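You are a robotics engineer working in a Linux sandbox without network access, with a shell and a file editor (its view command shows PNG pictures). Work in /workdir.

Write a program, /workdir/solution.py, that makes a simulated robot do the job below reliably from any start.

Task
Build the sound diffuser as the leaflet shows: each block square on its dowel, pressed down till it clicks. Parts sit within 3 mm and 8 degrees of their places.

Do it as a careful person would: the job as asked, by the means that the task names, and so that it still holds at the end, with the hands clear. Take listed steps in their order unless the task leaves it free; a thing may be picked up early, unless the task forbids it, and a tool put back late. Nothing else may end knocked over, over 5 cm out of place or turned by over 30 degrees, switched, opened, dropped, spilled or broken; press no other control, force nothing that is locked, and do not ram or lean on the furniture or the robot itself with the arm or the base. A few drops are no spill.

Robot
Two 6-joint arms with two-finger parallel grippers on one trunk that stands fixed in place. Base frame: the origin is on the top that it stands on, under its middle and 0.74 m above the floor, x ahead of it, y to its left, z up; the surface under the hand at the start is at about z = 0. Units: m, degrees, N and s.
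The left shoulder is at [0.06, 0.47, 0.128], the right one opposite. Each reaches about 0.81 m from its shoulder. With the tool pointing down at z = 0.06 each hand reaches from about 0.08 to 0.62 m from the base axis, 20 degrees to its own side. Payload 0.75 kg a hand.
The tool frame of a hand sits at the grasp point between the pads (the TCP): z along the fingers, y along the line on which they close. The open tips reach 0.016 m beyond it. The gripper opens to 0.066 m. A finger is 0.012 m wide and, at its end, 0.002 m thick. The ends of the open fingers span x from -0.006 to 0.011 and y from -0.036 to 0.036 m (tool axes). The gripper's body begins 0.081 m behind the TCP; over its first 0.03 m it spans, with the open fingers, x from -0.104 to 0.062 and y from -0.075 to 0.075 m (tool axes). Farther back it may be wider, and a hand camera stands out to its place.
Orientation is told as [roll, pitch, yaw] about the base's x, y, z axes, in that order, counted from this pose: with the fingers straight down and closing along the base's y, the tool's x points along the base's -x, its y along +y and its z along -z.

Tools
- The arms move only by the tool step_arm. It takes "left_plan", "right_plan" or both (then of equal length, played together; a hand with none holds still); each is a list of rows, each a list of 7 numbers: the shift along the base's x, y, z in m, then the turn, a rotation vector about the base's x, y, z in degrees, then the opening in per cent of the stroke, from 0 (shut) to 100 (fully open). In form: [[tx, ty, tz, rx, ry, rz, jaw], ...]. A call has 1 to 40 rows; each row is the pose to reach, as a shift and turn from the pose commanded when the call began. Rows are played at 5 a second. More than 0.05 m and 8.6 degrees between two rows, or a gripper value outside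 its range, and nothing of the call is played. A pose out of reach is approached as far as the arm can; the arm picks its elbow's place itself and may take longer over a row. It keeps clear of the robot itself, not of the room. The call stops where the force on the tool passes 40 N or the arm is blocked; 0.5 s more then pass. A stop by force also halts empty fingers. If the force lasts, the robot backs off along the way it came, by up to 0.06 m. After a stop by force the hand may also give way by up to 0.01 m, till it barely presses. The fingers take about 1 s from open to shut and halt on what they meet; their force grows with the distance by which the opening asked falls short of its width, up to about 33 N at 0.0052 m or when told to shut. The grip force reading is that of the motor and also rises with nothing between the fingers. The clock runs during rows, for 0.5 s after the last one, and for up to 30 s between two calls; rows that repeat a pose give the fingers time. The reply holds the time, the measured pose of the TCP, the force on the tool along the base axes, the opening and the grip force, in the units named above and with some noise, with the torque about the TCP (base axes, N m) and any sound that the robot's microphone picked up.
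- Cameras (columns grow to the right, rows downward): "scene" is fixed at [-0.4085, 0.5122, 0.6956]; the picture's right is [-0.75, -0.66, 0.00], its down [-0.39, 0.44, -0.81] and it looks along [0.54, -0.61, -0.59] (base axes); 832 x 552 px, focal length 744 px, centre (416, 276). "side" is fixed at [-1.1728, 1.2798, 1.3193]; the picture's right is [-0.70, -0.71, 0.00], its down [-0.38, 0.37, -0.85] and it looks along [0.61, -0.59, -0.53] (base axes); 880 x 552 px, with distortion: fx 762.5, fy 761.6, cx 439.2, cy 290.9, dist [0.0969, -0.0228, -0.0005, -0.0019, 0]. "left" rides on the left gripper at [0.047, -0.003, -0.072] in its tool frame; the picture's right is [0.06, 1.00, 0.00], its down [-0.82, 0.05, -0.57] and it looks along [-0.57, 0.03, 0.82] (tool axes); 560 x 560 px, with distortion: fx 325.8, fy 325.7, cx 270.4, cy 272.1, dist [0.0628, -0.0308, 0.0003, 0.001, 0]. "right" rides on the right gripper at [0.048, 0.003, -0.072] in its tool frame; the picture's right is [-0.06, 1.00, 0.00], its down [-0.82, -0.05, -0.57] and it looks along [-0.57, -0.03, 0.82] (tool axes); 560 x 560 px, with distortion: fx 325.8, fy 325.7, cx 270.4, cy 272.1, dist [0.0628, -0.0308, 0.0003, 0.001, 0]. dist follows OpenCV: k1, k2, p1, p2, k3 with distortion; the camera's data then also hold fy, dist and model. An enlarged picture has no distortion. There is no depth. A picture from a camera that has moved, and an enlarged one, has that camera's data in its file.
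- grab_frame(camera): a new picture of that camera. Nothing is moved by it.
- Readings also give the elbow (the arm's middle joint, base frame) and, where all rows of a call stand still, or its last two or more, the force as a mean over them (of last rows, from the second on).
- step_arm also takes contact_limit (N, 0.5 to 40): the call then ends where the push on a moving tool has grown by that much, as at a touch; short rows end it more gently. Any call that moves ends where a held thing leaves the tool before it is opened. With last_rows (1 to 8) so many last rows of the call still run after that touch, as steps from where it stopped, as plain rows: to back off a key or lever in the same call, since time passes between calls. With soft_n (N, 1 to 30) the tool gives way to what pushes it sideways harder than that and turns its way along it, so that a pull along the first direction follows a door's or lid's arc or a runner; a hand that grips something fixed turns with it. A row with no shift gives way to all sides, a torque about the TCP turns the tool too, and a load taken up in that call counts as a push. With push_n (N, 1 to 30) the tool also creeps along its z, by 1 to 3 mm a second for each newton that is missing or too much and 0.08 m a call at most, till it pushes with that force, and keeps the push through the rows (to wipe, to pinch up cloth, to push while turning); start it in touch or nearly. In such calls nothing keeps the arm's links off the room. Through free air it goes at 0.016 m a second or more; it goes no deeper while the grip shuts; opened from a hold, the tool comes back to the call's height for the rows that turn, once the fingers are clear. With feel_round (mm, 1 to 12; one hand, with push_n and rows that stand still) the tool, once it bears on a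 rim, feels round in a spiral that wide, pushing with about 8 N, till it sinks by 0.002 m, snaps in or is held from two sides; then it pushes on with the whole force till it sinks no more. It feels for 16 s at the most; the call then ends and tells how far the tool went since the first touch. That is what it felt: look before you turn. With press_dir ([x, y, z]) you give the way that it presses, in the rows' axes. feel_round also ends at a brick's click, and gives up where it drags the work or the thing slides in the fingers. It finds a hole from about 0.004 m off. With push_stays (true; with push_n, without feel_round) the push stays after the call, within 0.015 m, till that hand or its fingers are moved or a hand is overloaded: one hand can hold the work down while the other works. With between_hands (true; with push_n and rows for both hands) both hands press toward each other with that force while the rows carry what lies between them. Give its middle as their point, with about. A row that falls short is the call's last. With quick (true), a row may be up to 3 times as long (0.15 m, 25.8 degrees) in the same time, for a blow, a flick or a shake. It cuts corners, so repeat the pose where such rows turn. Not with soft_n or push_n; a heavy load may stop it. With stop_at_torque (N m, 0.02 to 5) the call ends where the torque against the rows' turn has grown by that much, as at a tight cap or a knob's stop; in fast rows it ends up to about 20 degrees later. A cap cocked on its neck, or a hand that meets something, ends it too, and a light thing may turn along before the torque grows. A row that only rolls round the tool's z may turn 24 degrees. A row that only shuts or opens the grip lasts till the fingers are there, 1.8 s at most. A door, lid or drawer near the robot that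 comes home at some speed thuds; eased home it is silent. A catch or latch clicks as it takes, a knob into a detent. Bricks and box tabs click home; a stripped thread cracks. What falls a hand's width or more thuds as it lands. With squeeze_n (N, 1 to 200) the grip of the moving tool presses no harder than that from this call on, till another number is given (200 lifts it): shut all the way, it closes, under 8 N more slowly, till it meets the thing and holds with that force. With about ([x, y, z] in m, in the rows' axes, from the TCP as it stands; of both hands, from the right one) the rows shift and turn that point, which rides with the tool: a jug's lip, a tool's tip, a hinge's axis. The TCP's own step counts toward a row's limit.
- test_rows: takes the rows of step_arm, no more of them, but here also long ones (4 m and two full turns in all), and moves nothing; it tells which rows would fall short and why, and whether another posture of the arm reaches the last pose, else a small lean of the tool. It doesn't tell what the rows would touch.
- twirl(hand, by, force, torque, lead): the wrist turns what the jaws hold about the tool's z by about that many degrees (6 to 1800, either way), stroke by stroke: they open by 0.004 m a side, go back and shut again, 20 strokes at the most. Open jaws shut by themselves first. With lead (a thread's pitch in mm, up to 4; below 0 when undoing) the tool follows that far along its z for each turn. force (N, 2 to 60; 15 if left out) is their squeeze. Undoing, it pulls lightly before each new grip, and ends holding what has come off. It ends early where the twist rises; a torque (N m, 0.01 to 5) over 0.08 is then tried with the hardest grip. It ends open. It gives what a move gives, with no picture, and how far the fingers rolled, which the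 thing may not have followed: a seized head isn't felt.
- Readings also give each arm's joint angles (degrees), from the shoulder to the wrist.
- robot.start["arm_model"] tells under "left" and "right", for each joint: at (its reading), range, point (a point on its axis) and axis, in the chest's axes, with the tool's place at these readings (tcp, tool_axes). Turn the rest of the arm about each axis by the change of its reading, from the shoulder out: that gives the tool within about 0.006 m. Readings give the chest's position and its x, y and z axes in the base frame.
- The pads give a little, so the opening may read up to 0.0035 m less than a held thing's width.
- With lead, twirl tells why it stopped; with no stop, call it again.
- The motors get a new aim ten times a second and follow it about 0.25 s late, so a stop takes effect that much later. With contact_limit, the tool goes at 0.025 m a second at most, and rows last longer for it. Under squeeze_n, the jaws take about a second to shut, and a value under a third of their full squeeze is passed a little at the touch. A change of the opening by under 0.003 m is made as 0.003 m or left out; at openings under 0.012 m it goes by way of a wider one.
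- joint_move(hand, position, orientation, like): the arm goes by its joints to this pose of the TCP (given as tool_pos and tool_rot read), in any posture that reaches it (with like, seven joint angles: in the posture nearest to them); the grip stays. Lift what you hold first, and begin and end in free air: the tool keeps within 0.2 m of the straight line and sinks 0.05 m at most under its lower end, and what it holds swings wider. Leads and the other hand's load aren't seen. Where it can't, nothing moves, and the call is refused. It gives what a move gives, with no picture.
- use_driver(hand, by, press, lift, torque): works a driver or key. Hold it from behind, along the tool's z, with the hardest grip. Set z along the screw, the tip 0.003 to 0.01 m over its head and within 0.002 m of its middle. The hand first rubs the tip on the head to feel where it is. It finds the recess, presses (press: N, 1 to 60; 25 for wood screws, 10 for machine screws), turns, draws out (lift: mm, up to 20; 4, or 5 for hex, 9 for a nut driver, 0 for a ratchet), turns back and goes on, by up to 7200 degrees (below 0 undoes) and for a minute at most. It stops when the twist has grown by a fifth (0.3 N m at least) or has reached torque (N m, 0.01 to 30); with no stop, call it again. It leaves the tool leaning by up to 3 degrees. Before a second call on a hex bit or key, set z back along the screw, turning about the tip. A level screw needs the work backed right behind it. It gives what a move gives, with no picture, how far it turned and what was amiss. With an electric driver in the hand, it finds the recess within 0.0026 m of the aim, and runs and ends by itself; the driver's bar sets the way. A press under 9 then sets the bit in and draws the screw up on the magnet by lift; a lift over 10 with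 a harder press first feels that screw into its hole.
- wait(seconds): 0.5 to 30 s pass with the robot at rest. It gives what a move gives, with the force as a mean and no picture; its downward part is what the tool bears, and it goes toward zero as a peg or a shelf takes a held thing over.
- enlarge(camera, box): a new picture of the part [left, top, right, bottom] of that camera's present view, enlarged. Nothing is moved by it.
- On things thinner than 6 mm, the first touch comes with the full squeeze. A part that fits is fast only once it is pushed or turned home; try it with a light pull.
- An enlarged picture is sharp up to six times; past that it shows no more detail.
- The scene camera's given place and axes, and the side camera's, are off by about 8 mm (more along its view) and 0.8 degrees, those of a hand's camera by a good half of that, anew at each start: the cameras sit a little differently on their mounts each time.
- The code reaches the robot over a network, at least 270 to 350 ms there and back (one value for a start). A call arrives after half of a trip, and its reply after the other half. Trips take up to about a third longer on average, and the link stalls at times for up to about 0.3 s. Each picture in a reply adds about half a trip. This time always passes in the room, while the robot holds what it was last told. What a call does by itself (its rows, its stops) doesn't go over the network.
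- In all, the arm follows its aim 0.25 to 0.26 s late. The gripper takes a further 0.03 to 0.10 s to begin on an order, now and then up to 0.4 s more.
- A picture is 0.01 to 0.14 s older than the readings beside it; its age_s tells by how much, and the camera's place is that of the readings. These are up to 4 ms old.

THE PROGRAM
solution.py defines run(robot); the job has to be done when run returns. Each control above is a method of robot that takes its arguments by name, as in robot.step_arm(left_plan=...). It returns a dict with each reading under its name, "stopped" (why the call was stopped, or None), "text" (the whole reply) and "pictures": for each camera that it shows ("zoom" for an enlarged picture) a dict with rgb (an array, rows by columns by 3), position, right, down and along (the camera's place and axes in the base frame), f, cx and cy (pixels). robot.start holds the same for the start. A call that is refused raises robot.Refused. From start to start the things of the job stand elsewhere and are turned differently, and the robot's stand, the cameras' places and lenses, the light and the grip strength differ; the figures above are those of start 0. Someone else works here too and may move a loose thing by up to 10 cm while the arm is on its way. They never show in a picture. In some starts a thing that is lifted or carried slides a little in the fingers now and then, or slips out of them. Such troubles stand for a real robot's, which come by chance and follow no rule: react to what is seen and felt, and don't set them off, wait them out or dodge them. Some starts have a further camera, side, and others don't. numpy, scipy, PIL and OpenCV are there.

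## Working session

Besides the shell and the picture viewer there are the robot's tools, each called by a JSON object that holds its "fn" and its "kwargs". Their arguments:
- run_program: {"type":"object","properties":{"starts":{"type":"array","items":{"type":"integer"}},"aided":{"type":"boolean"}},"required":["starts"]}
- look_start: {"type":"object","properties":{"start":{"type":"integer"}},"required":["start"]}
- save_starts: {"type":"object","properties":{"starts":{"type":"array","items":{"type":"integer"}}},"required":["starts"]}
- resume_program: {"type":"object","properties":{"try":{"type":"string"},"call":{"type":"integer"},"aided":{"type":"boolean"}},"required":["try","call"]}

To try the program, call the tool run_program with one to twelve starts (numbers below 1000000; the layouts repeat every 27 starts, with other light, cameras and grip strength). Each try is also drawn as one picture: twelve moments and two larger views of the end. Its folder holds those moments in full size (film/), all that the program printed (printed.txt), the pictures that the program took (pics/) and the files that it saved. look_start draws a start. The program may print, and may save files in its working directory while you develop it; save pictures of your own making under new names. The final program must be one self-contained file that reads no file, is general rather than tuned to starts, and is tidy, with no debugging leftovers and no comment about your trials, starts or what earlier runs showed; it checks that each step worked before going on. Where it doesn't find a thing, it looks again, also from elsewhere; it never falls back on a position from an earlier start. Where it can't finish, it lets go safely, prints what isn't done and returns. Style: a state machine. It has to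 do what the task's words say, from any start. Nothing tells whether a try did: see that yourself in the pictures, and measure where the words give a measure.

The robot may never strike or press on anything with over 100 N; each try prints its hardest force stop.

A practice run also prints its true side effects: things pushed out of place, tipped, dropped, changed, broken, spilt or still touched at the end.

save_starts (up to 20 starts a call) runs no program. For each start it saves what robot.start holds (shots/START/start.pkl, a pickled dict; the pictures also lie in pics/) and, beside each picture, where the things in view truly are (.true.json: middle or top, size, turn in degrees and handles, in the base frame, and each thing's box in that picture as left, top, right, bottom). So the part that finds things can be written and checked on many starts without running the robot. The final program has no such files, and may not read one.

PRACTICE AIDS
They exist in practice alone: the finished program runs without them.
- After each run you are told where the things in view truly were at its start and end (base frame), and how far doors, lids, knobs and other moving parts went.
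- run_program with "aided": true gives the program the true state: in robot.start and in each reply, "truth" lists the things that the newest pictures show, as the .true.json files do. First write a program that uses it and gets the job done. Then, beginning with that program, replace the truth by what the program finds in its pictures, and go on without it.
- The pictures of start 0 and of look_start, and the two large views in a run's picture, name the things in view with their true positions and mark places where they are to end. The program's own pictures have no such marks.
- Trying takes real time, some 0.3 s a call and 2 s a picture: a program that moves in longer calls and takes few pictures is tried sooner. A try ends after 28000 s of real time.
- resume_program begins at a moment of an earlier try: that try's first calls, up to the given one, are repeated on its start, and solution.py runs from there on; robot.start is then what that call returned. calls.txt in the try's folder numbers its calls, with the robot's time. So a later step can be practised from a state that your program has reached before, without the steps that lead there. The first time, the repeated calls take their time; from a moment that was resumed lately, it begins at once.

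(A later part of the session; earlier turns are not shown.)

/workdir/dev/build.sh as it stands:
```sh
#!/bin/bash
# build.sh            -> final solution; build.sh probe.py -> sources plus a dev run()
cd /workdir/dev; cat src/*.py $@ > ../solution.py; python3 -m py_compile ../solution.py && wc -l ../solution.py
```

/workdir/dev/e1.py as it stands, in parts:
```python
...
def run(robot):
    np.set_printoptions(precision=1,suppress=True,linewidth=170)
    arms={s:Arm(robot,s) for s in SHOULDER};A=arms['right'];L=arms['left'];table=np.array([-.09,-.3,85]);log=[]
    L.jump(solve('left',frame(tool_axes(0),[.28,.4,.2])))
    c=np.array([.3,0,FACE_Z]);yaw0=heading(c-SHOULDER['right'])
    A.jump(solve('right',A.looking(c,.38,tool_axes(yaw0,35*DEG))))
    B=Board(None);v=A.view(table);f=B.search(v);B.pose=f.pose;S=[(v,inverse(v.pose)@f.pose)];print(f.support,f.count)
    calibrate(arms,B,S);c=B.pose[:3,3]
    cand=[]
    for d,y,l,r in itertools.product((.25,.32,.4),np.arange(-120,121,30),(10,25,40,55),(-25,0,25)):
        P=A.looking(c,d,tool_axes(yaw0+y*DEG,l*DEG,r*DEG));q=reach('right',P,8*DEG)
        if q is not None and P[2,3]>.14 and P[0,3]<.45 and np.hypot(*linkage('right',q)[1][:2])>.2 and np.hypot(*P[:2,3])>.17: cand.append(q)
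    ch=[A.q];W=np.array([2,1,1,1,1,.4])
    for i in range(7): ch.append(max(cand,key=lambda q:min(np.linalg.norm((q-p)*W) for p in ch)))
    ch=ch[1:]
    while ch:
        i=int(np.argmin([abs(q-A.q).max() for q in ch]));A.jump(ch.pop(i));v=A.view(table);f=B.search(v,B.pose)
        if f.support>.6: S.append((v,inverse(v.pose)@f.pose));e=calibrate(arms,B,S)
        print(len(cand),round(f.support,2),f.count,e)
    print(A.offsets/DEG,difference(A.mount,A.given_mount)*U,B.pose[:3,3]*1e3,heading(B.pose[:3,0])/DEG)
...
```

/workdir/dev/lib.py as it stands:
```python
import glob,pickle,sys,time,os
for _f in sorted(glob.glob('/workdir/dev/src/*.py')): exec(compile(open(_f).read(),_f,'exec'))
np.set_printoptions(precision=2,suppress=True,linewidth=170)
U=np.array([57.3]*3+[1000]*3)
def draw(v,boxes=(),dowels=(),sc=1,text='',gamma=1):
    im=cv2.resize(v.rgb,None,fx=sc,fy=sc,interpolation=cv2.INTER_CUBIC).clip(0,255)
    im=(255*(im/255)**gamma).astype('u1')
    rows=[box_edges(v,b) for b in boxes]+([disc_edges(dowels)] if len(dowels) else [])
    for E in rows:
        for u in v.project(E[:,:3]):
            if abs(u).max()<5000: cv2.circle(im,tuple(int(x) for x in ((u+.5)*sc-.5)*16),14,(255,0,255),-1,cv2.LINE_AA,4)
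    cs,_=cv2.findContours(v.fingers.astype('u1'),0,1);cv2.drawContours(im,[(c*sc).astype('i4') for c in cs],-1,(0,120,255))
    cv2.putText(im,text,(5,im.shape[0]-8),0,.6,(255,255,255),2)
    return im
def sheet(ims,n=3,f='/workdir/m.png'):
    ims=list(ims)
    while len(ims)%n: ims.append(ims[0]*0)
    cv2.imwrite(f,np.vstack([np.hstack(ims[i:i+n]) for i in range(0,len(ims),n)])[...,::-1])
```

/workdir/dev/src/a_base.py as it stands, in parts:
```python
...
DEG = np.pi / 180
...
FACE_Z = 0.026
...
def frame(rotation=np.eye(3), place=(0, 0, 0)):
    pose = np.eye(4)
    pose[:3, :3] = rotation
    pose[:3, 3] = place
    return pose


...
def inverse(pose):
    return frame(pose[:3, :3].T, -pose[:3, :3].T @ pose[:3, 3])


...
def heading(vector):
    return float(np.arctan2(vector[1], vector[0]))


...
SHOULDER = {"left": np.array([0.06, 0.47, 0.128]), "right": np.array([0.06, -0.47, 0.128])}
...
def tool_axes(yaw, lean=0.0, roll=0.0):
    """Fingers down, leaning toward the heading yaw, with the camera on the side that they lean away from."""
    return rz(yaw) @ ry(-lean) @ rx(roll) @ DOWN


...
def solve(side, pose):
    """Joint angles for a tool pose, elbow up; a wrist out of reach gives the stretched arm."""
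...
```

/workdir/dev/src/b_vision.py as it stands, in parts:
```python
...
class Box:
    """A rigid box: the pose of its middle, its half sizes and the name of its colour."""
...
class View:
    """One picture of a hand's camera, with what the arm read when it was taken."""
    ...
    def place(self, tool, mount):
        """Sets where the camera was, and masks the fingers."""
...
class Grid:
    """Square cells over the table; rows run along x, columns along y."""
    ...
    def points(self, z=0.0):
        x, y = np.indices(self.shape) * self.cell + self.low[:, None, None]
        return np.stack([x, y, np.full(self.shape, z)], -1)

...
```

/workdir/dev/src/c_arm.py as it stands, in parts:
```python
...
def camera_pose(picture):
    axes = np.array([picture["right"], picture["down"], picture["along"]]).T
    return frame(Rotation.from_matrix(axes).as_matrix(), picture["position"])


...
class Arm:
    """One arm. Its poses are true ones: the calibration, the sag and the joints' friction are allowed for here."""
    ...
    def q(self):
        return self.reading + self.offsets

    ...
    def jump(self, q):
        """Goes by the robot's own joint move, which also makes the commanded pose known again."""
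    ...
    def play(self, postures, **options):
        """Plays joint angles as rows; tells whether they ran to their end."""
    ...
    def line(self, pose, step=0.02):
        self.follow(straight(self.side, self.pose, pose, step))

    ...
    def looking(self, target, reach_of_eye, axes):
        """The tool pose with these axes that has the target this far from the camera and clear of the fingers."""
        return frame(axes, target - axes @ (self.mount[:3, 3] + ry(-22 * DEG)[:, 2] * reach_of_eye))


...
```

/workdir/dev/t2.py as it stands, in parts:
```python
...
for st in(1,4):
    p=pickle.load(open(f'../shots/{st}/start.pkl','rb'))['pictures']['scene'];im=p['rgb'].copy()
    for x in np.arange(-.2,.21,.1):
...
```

{"fn": "run_program", "kwargs": {"starts": [0,3,7]}}

```text
start 0: the program ran to its end; ended at 11 s after 9 calls; force stops 0; side effects: none; picture: runs/010_start0/film.png
truly, at the start (base frame, m): dowel board middle [0.336, 0.01, 0.02], turned -90.0 degrees; cream block middle [0.392, 0.184, 0.015], turned 127.0 degrees; cream block middle [0.4, -0.17, 0.015], turned -36.0 degrees; cream block middle [0.121, 0.105, 0.015], turned -60.0 degrees; cream block middle [0.046, -0.321, 0.015], turned -71.0 degrees; yellow block middle [0.451, -0.455, 0.019], turned -12.0 degrees; yellow block middle [0.121, 0.025, 0.019], turned 114.0 degrees; yellow block middle [0.289, -0.156, 0.019], turned -35.0 degrees; yellow block middle [0.217, 0.187, 0.019], turned 126.0 degrees; red block middle [0.123, -0.111, 0.019], turned -164.0 degrees; red block middle [0.498, -0.364, 0.019], turned -50.0 degrees; red block middle [0.356, -0.516, 0.019], turned -156.0 degrees; red block middle [0.221, 0.279, 0.019], turned -41.0 degrees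; teal block middle [0.484, -0.003, 0.019], turned -93.0 degrees; teal block middle [0.348, 0.27, 0.019], turned -142.0 degrees; teal block middle [0.258, -0.365, 0.019], turned 51.0 degrees
truly, at the end (base frame, m): dowel board middle [0.336, 0.01, 0.02], turned -90.0 degrees; cream block middle [0.392, 0.184, 0.015], turned 127.0 degrees; cream block middle [0.4, -0.17, 0.015], turned -36.0 degrees; cream block middle [0.121, 0.105, 0.015], turned -60.0 degrees; cream block middle [0.046, -0.321, 0.015], turned -71.0 degrees; yellow block middle [0.451, -0.455, 0.019], turned -12.0 degrees; yellow block middle [0.121, 0.025, 0.019], turned 114.0 degrees; yellow block middle [0.289, -0.156, 0.019], turned -35.0 degrees; yellow block middle [0.217, 0.187, 0.019], turned 126.0 degrees; red block middle [0.123, -0.111, 0.019], turned -164.0 degrees; red block middle [0.498, -0.364, 0.019], turned -50.0 degrees; red block middle [0.356, -0.516, 0.019], turned -156.0 degrees; red block middle [0.221, 0.279, 0.019], turned -41.0 degrees; teal block middle [0.484, -0.003, 0.019], turned -93.0 degrees; teal block middle [0.348, 0.27, 0.019], turned -142.0 degrees; teal block middle [0.258, -0.365, 0.019], turned 51.0 degrees
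-34 [ 75.  -32.3 109.9  -0.4  69.9   0.3] stopped (right hand): the arm was blocked (upper arm on something outside); the commanded pose is now the measured one [1.0, 0.0, -0.1] -0.6247344248777332
{'stopped': None, 'text': 'right hand would fall short: row 2, 3 (row 2: the arm is stretched; short by 0.015 m and 0.0 degrees; no clear posture reaches the last pose from here)', 'right hand would fall short': 'row 2, 3 (row 2: the arm is stretched; short by 0.015 m and 0.0 degrees; no clear posture reaches the last pose from here)', 'pictures': {}}

start 3: the program ran to its end; ended at 13 s after 10 calls; force stops 0; side effects: none; picture: runs/010_start3/film.png
truly, at the start (base frame, m): dowel board middle [0.323, 0.001, 0.02], turned -92.0 degrees; cream block middle [0.317, 0.181, 0.015], turned 60.0 degrees; cream block middle [0.579, -0.316, 0.015], turned -116.0 degrees; cream block middle [0.522, 0.368, 0.015], turned -136.0 degrees; cream block middle [0.12, -0.044, 0.015], turned -37.0 degrees; yellow block middle [0.414, -0.254, 0.019], turned -179.0 degrees; yellow block middle [0.426, 0.248, 0.019], turned -165.0 degrees; yellow block middle [0.343, -0.174, 0.019], turned -154.0 degrees; yellow block middle [0.198, 0.169, 0.019], turned 94.0 degrees; red block middle [0.315, -0.252, 0.019], turned 6.0 degrees; red block middle [0.25, -0.493, 0.019], turned 148.0 degrees; red block middle [0.081, -0.231, 0.019], turned 160.0 degrees; red block middle [0.057, 0.111, 0.019], turned -110.0 degrees; teal block middle [0.345, -0.397, 0.019], turned 98.0 degrees; teal block middle [0.369, 0.311, 0.019], turned 178.0 degrees; teal block middle [0.496, -0.131, 0.019], turned -114.0 degrees
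truly, at the end (base frame, m): dowel board middle [0.323, 0.001, 0.02], turned -92.0 degrees; cream block middle [0.317, 0.181, 0.015], turned 60.0 degrees; cream block middle [0.579, -0.316, 0.015], turned -116.0 degrees; cream block middle [0.522, 0.368, 0.015], turned -136.0 degrees; cream block middle [0.12, -0.044, 0.015], turned -37.0 degrees; yellow block middle [0.414, -0.254, 0.019], turned -179.0 degrees; yellow block middle [0.426, 0.248, 0.019], turned -165.0 degrees; yellow block middle [0.343, -0.174, 0.019], turned -154.0 degrees; yellow block middle [0.198, 0.169, 0.019], turned 94.0 degrees; red block middle [0.315, -0.252, 0.019], turned 6.0 degrees; red block middle [0.25, -0.493, 0.019], turned 148.0 degrees; red block middle [0.081, -0.231, 0.019], turned 160.0 degrees; red block middle [0.057, 0.111, 0.019], turned -110.0 degrees; teal block middle [0.345, -0.397, 0.019], turned 98.0 degrees; teal block middle [0.369, 0.311, 0.019], turned 178.0 degrees; teal block middle [0.496, -0.131, 0.019], turned -114.0 degrees
-37 [ 75.  -33.4 109.6  -0.1  70.2   0.3] stopped (right hand): the arm was blocked (upper arm on something outside); the commanded pose is now the measured one [0.1, -0.6, 0.1] -0.6295111110793357
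{'stopped': None, 'text': 'right hand would fall short: row 2, 3 (row 2: the arm is stretched; short by 0.015 m and 0.0 degrees; no clear posture reaches the last pose from here)', 'right hand would fall short': 'row 2, 3 (row 2: the arm is stretched; short by 0.015 m and 0.0 degrees; no clear posture reaches the last pose from here)', 'pictures': {}}

start 7: the program ran to its end; ended at 8 s after 6 calls; force stops 0; side effects: none; picture: runs/010_start7/film.png
truly, at the start (base frame, m): dowel board middle [0.377, 0.038, 0.02], turned -94.0 degrees; cream block middle [0.164, 0.169, 0.015], turned -92.0 degrees; cream block middle [0.234, -0.343, 0.015], turned -63.0 degrees; cream block middle [0.259, 0.291, 0.015], turned 82.0 degrees; cream block middle [0.285, -0.163, 0.015], turned -106.0 degrees; yellow block middle [0.348, -0.197, 0.019], turned -93.0 degrees; yellow block middle [0.159, 0.288, 0.019], turned 37.0 degrees; yellow block middle [0.206, 0.085, 0.019], turned 122.0 degrees; yellow block middle [0.594, 0.381, 0.019], turned 45.0 degrees; red block middle [0.078, 0.088, 0.019], turned -86.0 degrees; red block middle [0.433, -0.425, 0.019], turned -113.0 degrees; red block middle [0.098, -0.083, 0.019], turned -177.0 degrees; red block middle [0.342, 0.227, 0.019], turned -5.0 degrees; teal block middle [0.423, -0.216, 0.019], turned -107.0 degrees; teal block middle [0.375, 0.331, 0.019], turned -153.0 degrees; teal block middle [0.56, -0.174, 0.019], turned 155.0 degrees
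truly, at the end (base frame, m): dowel board middle [0.377, 0.038, 0.02], turned -94.0 degrees; cream block middle [0.164, 0.169, 0.015], turned -92.0 degrees; cream block middle [0.234, -0.343, 0.015], turned -63.0 degrees; cream block middle [0.259, 0.291, 0.015], turned 82.0 degrees; cream block middle [0.285, -0.163, 0.015], turned -106.0 degrees; yellow block middle [0.348, -0.197, 0.019], turned -93.0 degrees; yellow block middle [0.159, 0.288, 0.019], turned 37.0 degrees; yellow block middle [0.206, 0.085, 0.019], turned 122.0 degrees; yellow block middle [0.594, 0.381, 0.019], turned 45.0 degrees; red block middle [0.078, 0.088, 0.019], turned -86.0 degrees; red block middle [0.433, -0.425, 0.019], turned -113.0 degrees; red block middle [0.098, -0.083, 0.019], turned -177.0 degrees; red block middle [0.342, 0.227, 0.019], turned -5.0 degrees; teal block middle [0.423, -0.216, 0.019], turned -107.0 degrees; teal block middle [0.375, 0.331, 0.019], turned -153.0 degrees; teal block middle [0.56, -0.174, 0.019], turned 155.0 degrees
-25 [ 75.2 -22.4 109.7   0.   69.9  -0.3] stopped (right hand): the arm was blocked (upper arm on something outside); the commanded pose is now the measured one [0.1, 1.9, 0.9] -0.5802860863411619
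{'stopped': None, 'text': 'right hand would fall short: row 2, 3 (row 2: the arm is stretched; short by 0.015 m and 0.0 degrees; no clear posture reaches the last pose from here)', 'right hand would fall short': 'row 2, 3 (row 2: the arm is stretched; short by 0.015 m and 0.0 degrees; no clear posture reaches the last pose from here)', 'pictures': {}}
```

```bash
cd /workdir/dev; cat > t3.py <<'EOF'
from lib import *
g=Grid(.004,(-.15,-.8),(.85,.8));P=g.points();ims=[]
for st in range(20):
    p=pickle.load(open(f'../shots/{st}/start.pkl','rb'))['pictures']['scene']
    Q=(P-p['position'])@np.array([p['right'],p['down'],p['along']]).T;u=(Q[...,:2]/Q[...,2:]*p['f']+[p['cx'],p['cy']]).astype('f4')
    im=cv2.remap(p['rgb'],u,None,1)[::-1,::-1].copy()
    for y in(-.6,-.7): c=int(399-(y+.8)/.004);im[::4,c]=255
    for x in(0,.5,.7): r=int(249-(x+.15)/.004);im[r,::4]=255
    cv2.putText(im,str(st),(5,20),0,.6,(255,255,255),2);ims.append(im)
sheet(ims,4)
EOF
python3 t3.py
```

```text
(no output)
```

View /workdir/m.png

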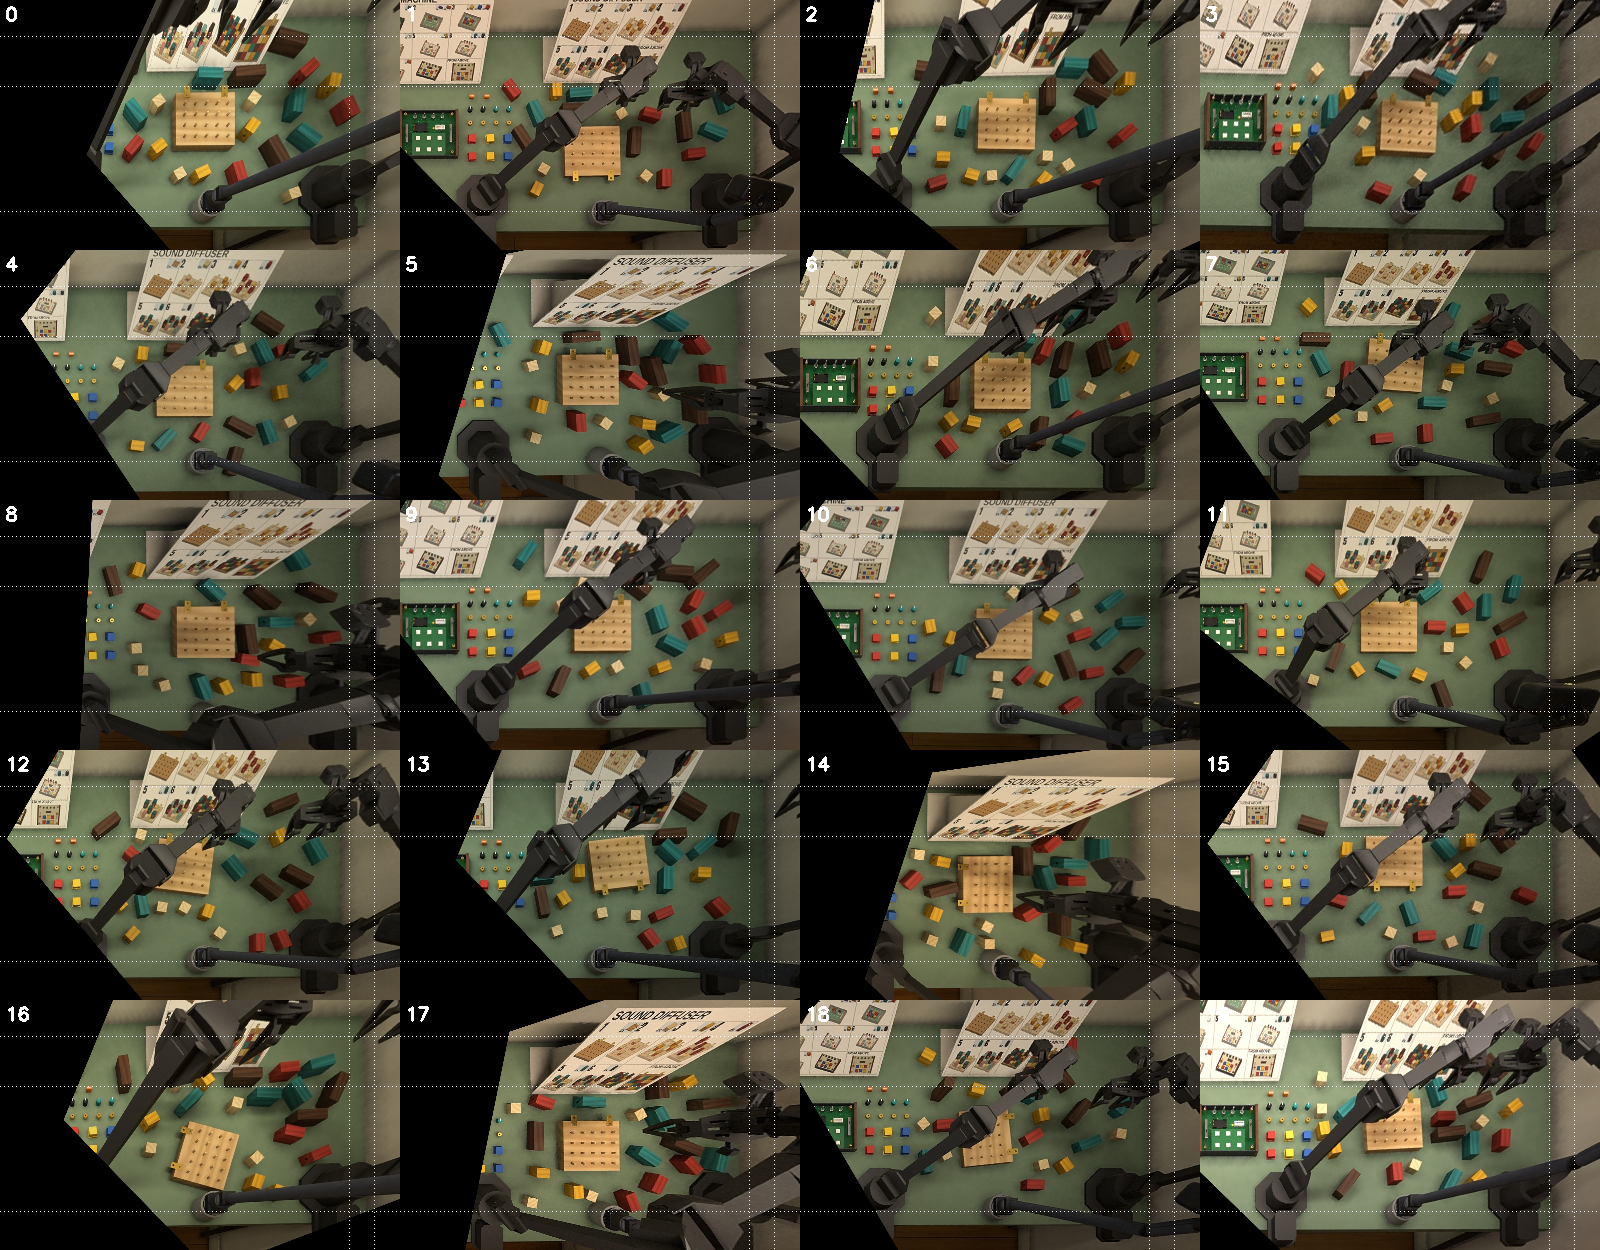

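```bash
cd /workdir/dev; python3 - <<'EOF'
s=open('e1.py').read()
s=s.replace("A.jump(solve('right',A.looking(c,.38,tool_axes(yaw0,35*DEG))))","A.jump(solve('right',A.looking(c,.36,tool_axes(yaw0,20*DEG))))")
s=s.replace("if q is not None and P[2,3]>.14","if q is not None and q[1]>-8*DEG and P[2,3]>.14")
open('e1.py','w').write(s)
EOF
./build.sh e1.py;  python3 -c "
from lib import *
s=pickle.load(open('../shots/0/start.pkl','rb'))
class R: start=s
A=Arm(R,'right');c=np.array([.3,0,FACE_Z]);P=A.looking(c,.36,tool_axes(heading(c-SHOULDER['right']),20*DEG));print(P,solve('right',P)/DEG)
"
```

```text
689 ../solution.py
[[-0.43 -0.89  0.16  0.22]
 [-0.84  0.45  0.3  -0.16]
 [-0.34  0.   -0.94  0.24]
 [ 0.    0.    0.    1.  ]] [ 62.28 -13.68 104.38   0.24  69.3   -0.71]
```

{"fn": "run_program", "kwargs": {"starts": [0]}}

```text
start 0: the program ran to its end; ended at 117 s after 82 calls; force stops 0; side effects: none; picture: runs/011_start0/film.png
truly, at the start (base frame, m): dowel board middle [0.336, 0.01, 0.02], turned -90.0 degrees; cream block middle [0.392, 0.184, 0.015], turned 127.0 degrees; cream block middle [0.4, -0.17, 0.015], turned -36.0 degrees; cream block middle [0.121, 0.105, 0.015], turned -60.0 degrees; cream block middle [0.046, -0.321, 0.015], turned -71.0 degrees; yellow block middle [0.451, -0.455, 0.019], turned -12.0 degrees; yellow block middle [0.121, 0.025, 0.019], turned 114.0 degrees; yellow block middle [0.289, -0.156, 0.019], turned -35.0 degrees; yellow block middle [0.217, 0.187, 0.019], turned 126.0 degrees; red block middle [0.123, -0.111, 0.019], turned -164.0 degrees; red block middle [0.498, -0.364, 0.019], turned -50.0 degrees; red block middle [0.356, -0.516, 0.019], turned -156.0 degrees; red block middle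 [0.221, 0.279, 0.019], turned -41.0 degrees; teal block middle [0.484, -0.003, 0.019], turned -93.0 degrees; teal block middle [0.348, 0.27, 0.019], turned -142.0 degrees; teal block middle [0.258, -0.365, 0.019], turned 51.0 degrees
truly, at the end (base frame, m): dowel board middle [0.336, 0.01, 0.02], turned -90.0 degrees; cream block middle [0.392, 0.184, 0.015], turned 127.0 degrees; cream block middle [0.337, -0.03, 0.042], turned 0.0 degrees; cream block middle [0.121, 0.105, 0.015], turned -60.0 degrees; cream block middle [0.046, -0.321, 0.015], turned -71.0 degrees; yellow block middle [0.451, -0.455, 0.019], turned -12.0 degrees; yellow block middle [0.121, 0.025, 0.019], turned 114.0 degrees; yellow block middle [0.289, -0.156, 0.019], turned -35.0 degrees; yellow block middle [0.217, 0.187, 0.019], turned 126.0 degrees; red block middle [0.123, -0.111, 0.019], turned -164.0 degrees; red block middle [0.498, -0.364, 0.019], turned -50.0 degrees; red block middle [0.356, -0.516, 0.019], turned -156.0 degrees; red block middle [0.221, 0.279, 0.019], turned -41.0 degrees; teal block middle [0.484, -0.003, 0.019], turned -93.0 degrees; teal block middle [0.348, 0.27, 0.019], turned -142.0 degrees; teal block middle [0.258, -0.365, 0.019], turned 51.0 degrees
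0.8522727272727273 225
44 0.85 213 [0.4 0.4]
44 0.71 172 [0.6 0.7 0.6]
44 0.84 201 [0.9 0.6 0.8 0.8]
44 0.94 222 [0.9 0.8 0.8 1.  0.9]
44 0.71 152 [0.8 0.6 0.9 1.1 1.2 0.7]
44 0.9 225 [0.7 0.8 0.8 1.2 1.2 0.8 1.3]
44 0.91 176 [0.6 1.  1.  1.3 1.1 0.9 1.4 1.4]
[-0.  -0.2  0.4  1.4  0.3 -1.9] [-0.6 -0.1 -0.2 -0.8  3.8 -2.1] [318.3  13.2  26. ] -89.49388193837648
0.9772727272727273 43 [-0.   0.   0.6 -5.   4.1 -0.7]
0.0001227294106108512
a 0.55 41 [ 1.7 -5.   0.  -2.5 -0.3 -2.5] 0.81 42 [-0.3  0.1  0.1  0.5 -0.3  0.4] rel [ 1.5  5.3 -0.7 -1.9 -0.8 41.3]
b 0.42 32 [-2.4  2.3  0.4  1.5  0.4 -0.2] 0.82 75 [ 0.3 -0.  -0.1 -0.3  0.2  0.4] rel [-2.5 -2.7  0.3  4.8 -0.7 22.2]
h3 0.69 53 [ 0.6  2.8 -0.5  0.2  0.3  1.9] 0.73 57 [-0.1 -0.1 -0.   0.2  0.  -0.2] rel [ 0.7 -2.8  0.2  3.5  0.1 13.4]
3 0.4 [ 1.2  0.3 12.6] [ 1.2  0.3 12.6] [-2.5, -2.6, 5.7]
h2.5 0.81 62 [ 0.2  0.1 -0.1 -0.  -0.   0. ] 0.71 59 [-0.   0.   0.   0.  -0.3 -0. ] rel [ 0.2 -0.3  0.1  3.3 -0.5 14.5]
2.5 1.2 [ 1.4 -0.3 12.9] [ 1.2  0.5 12.6] [-0.9, -1.2, 4.7]
h2 0.75 58 [ 0.1 -0.1  0.1  0.  -0.  -0. ] 0.7 57 [ 0.   0.  -0.   0.1  0.2  0.1] rel [-0.3  0.  -0.2  3.2 -1.6 13.4]
2 2.0 [ 1.5  0.8 12.7] [-0.2  1.4 12.8] [0.6, 1.2, 4.3]
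h1.5 0.78 60 [-0.   0.   0.1 -0.   0.  -0. ] 0.7 60 [-0.  -0.   0.1  0.1 -0.  -0. ] rel [ 0.1  0.1 -0.1  1.8 -0.1 14.7]
1.5 0.4 [ 0.2  0.1 12.4] [-1.3 -0.9  7.2] [0.1, 2.0, 0.4]
in 0.75 58 [ 0.8  0.3 -0.2 -0.  -0.1  0.1] 0.67 49 [-0.  -0.   0.  -0.1  0.   0.2] rel [ 0.9  0.2  0.3 -1.3 -0.5  6.9]
0 [-1.4 -0.6  2.5] [-0.9, -1.0, 3.1] None []
4 [-0.9 -0.6  1.6] [-2.5, -2.1, 2.6] None []
8 [-1.  -0.6  1.4] [-0.5, 0.6, 9.6] None []
12 [-1.1 -0.6  1.2] [-1.5, -0.1, 14.6] None []
16 [-1.2 -0.6  1.2] [-2.8, -2.6, 12.5] None []
20 [-1.1 -0.7  1.1] [-0.6, 1.1, 12.4] None []
25 [-1.2 -1.   0. ] [-3.0, -1.3, 16.0] None ['heard: snap']
pressed 0.63 48 [ 0.3  0.2 -0.3 -0.1 -0.  -0.1] 0.66 44 [ 0.   0.3  0.  -0.1 -0.1 -0.4] rel [ 0.7 -0.1  0.3 -1.4 -0.8  0.6]
0.7551020408163265 [ 0.2  0.   0.2 -0.8  0.2 -0.1]
```

```bash
cd /workdir/dev; cat > t4.py <<'EOF'
from lib import *
L=pickle.load(open('../runs/011_start0/log.pkl','rb'));p0=pickle.load(open('../shots/0/start.pkl','rb'))['pictures']['right']
def mk(e):
    t,rgb,pose,tool,gap,bs=e;v=View({**p0,'rgb':rgb},'right',None,gap,np.array([-.09,-.3,85]));v.place(tool,inverse(tool)@pose);return v,[Box(*b) for b in bs]
if __name__=='__main__':
    ims=[]
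    for i in(1,4):
        v,bs=mk(L[i]);ims.append(draw(v,bs,sc=1.5,text=L[i][0]))
    sheet(ims,2)
EOF
python3 t4.py
```

```text
(no output)
```

View /workdir/m.png

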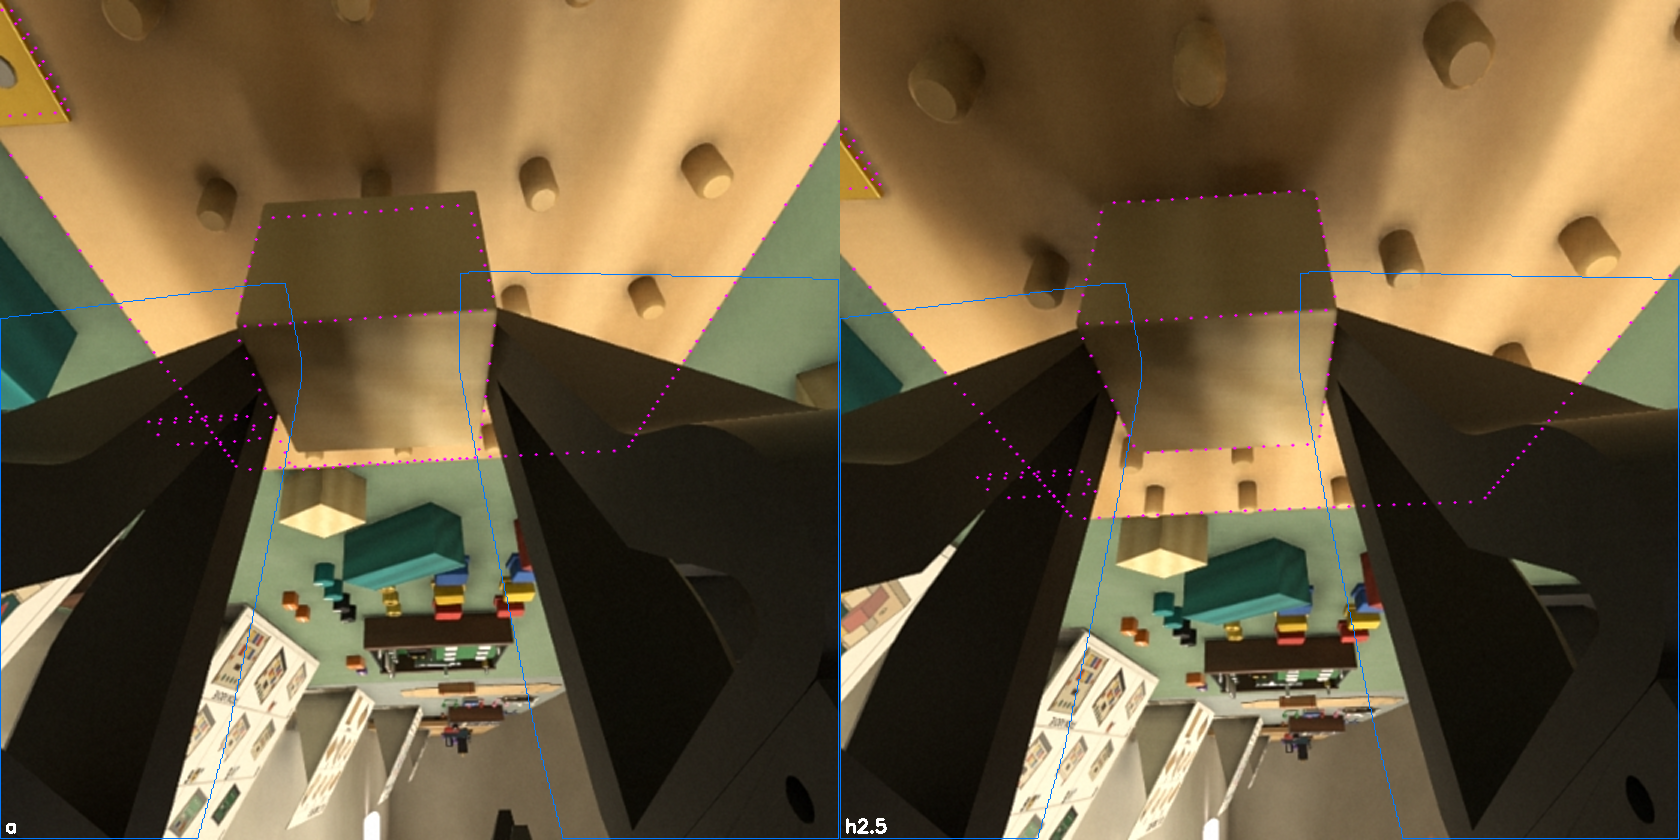

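```bash
cd /workdir/dev; cat > e3.py <<'EOF'
import pickle
def run(robot):
    A=Arm(robot,'right');Arm(robot,'left').jump(solve('left',frame(tool_axes(0),[.28,.4,.2])))
    q0=solve('right',frame(tool_axes(90*DEG,20*DEG),[.33,-.03,.15]));A.jump(q0);log=[]
    for j in(0,1,2,4):
        for d in [*np.arange(0,1.3,.05),*[1.3]*6,*np.arange(1.3,-1.3,-.1),0]:
            if j in(0,4): d*=.6
            q=q0.copy();q[j]+=d*DEG;A.play([q]);log.append((j,q,A.q))
    pickle.dump(log,open('log.pkl','wb'))
EOF
./build.sh e3.py
```

```text
642 ../solution.py
```

{"fn": "run_program", "kwargs": {"starts": [0]}}

```text
start 0: the program ran to its end; ended at 246 s after 238 calls; force stops 0; side effects: none; picture: runs/012_start0/film.png
truly, at the start (base frame, m): dowel board middle [0.336, 0.01, 0.02], turned -90.0 degrees; cream block middle [0.392, 0.184, 0.015], turned 127.0 degrees; cream block middle [0.4, -0.17, 0.015], turned -36.0 degrees; cream block middle [0.121, 0.105, 0.015], turned -60.0 degrees; cream block middle [0.046, -0.321, 0.015], turned -71.0 degrees; yellow block middle [0.451, -0.455, 0.019], turned -12.0 degrees; yellow block middle [0.121, 0.025, 0.019], turned 114.0 degrees; yellow block middle [0.289, -0.156, 0.019], turned -35.0 degrees; yellow block middle [0.217, 0.187, 0.019], turned 126.0 degrees; red block middle [0.123, -0.111, 0.019], turned -164.0 degrees; red block middle [0.498, -0.364, 0.019], turned -50.0 degrees; red block middle [0.356, -0.516, 0.019], turned -156.0 degrees; red block middle [0.221, 0.279, 0.019], turned -41.0 degrees; teal block middle [0.484, -0.003, 0.019], turned -93.0 degrees; teal block middle [0.348, 0.27, 0.019], turned -142.0 degrees; teal block middle [0.258, -0.365, 0.019], turned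 51.0 degrees
truly, at the end (base frame, m): dowel board middle [0.336, 0.01, 0.02], turned -90.0 degrees; cream block middle [0.392, 0.184, 0.015], turned 127.0 degrees; cream block middle [0.4, -0.17, 0.015], turned -36.0 degrees; cream block middle [0.121, 0.105, 0.015], turned -60.0 degrees; cream block middle [0.046, -0.321, 0.015], turned -71.0 degrees; yellow block middle [0.451, -0.455, 0.019], turned -12.0 degrees; yellow block middle [0.121, 0.025, 0.019], turned 114.0 degrees; yellow block middle [0.289, -0.156, 0.019], turned -35.0 degrees; yellow block middle [0.217, 0.187, 0.019], turned 126.0 degrees; red block middle [0.123, -0.111, 0.019], turned -164.0 degrees; red block middle [0.498, -0.364, 0.019], turned -50.0 degrees; red block middle [0.356, -0.516, 0.019], turned -156.0 degrees; red block middle [0.221, 0.279, 0.019], turned -41.0 degrees; teal block middle [0.484, -0.003, 0.019], turned -93.0 degrees; teal block middle [0.348, 0.27, 0.019], turned -142.0 degrees; teal block middle [0.258, -0.365, 0.019], turned 51.0 degrees
```

```bash
cd /workdir/dev; python3 -c "
from lib import *
L=pickle.load(open('../runs/012_start0/log.pkl','rb'));q0=L[0][1]
im=np.full((900,1500,3),255,'u1');cols=[(255,0,0),(0,160,0),(0,0,255),(200,150,0),(200,0,200),(0,160,160)]
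for k in range(6):
    y0=75+150*k;cv2.line(im,(0,y0),(1500,y0),(200,200,200))
    for s,c in((1,(150,150,150)),(2,cols[k])):
        cv2.polylines(im,[np.array([(i*6+10,y0-(e[s][k]-q0[k])/DEG*(55 if k in(1,2) else 100)) for i,e in enumerate(L)],'i4')],False,c,1,cv2.LINE_AA)
sheet([im],1)
for j in(0,1):print(np.array([(e[2][j]-e[1][j])/DEG for e in L if e[0]==j]))
"
```

```text
[-0.14 -0.19 -0.24 -0.23 -0.26 -0.28 -0.33 -0.33 -0.35 -0.37 -0.4  -0.42 -0.43 -0.31 -0.32 -0.32 -0.34 -0.36 -0.38 -0.39 -0.44 -0.39 -0.39 -0.4  -0.46 -0.33 -0.34 -0.33
 -0.32 -0.3  -0.29 -0.29 -0.29 -0.23 -0.15 -0.09 -0.01  0.01  0.06  0.14  0.19  0.13  0.21  0.13  0.18  0.17  0.04  0.09  0.17  0.07  0.12  0.04  0.03  0.02  0.06  0.11
  0.17  0.11 -0.6 ]
[-0.49 -0.55 -0.56 -0.59 -0.61 -0.64 -0.68 -0.73 -0.8  -0.85 -0.76 -0.77 -0.86 -0.89 -0.91 -0.94 -0.89 -0.94 -0.9  -0.94 -1.03 -1.04 -0.77 -0.81 -0.84 -0.87 -0.94 -0.88
 -0.89 -0.92 -0.89 -0.89 -0.9  -0.79 -0.69 -0.56 -0.46 -0.32 -0.22 -0.18 -0.03  0.01  0.08  0.16  0.27  0.34  0.43  0.5   0.61  0.43  0.5   0.6   0.59  0.67  0.67  0.61
  0.61  0.53 -0.62]
```

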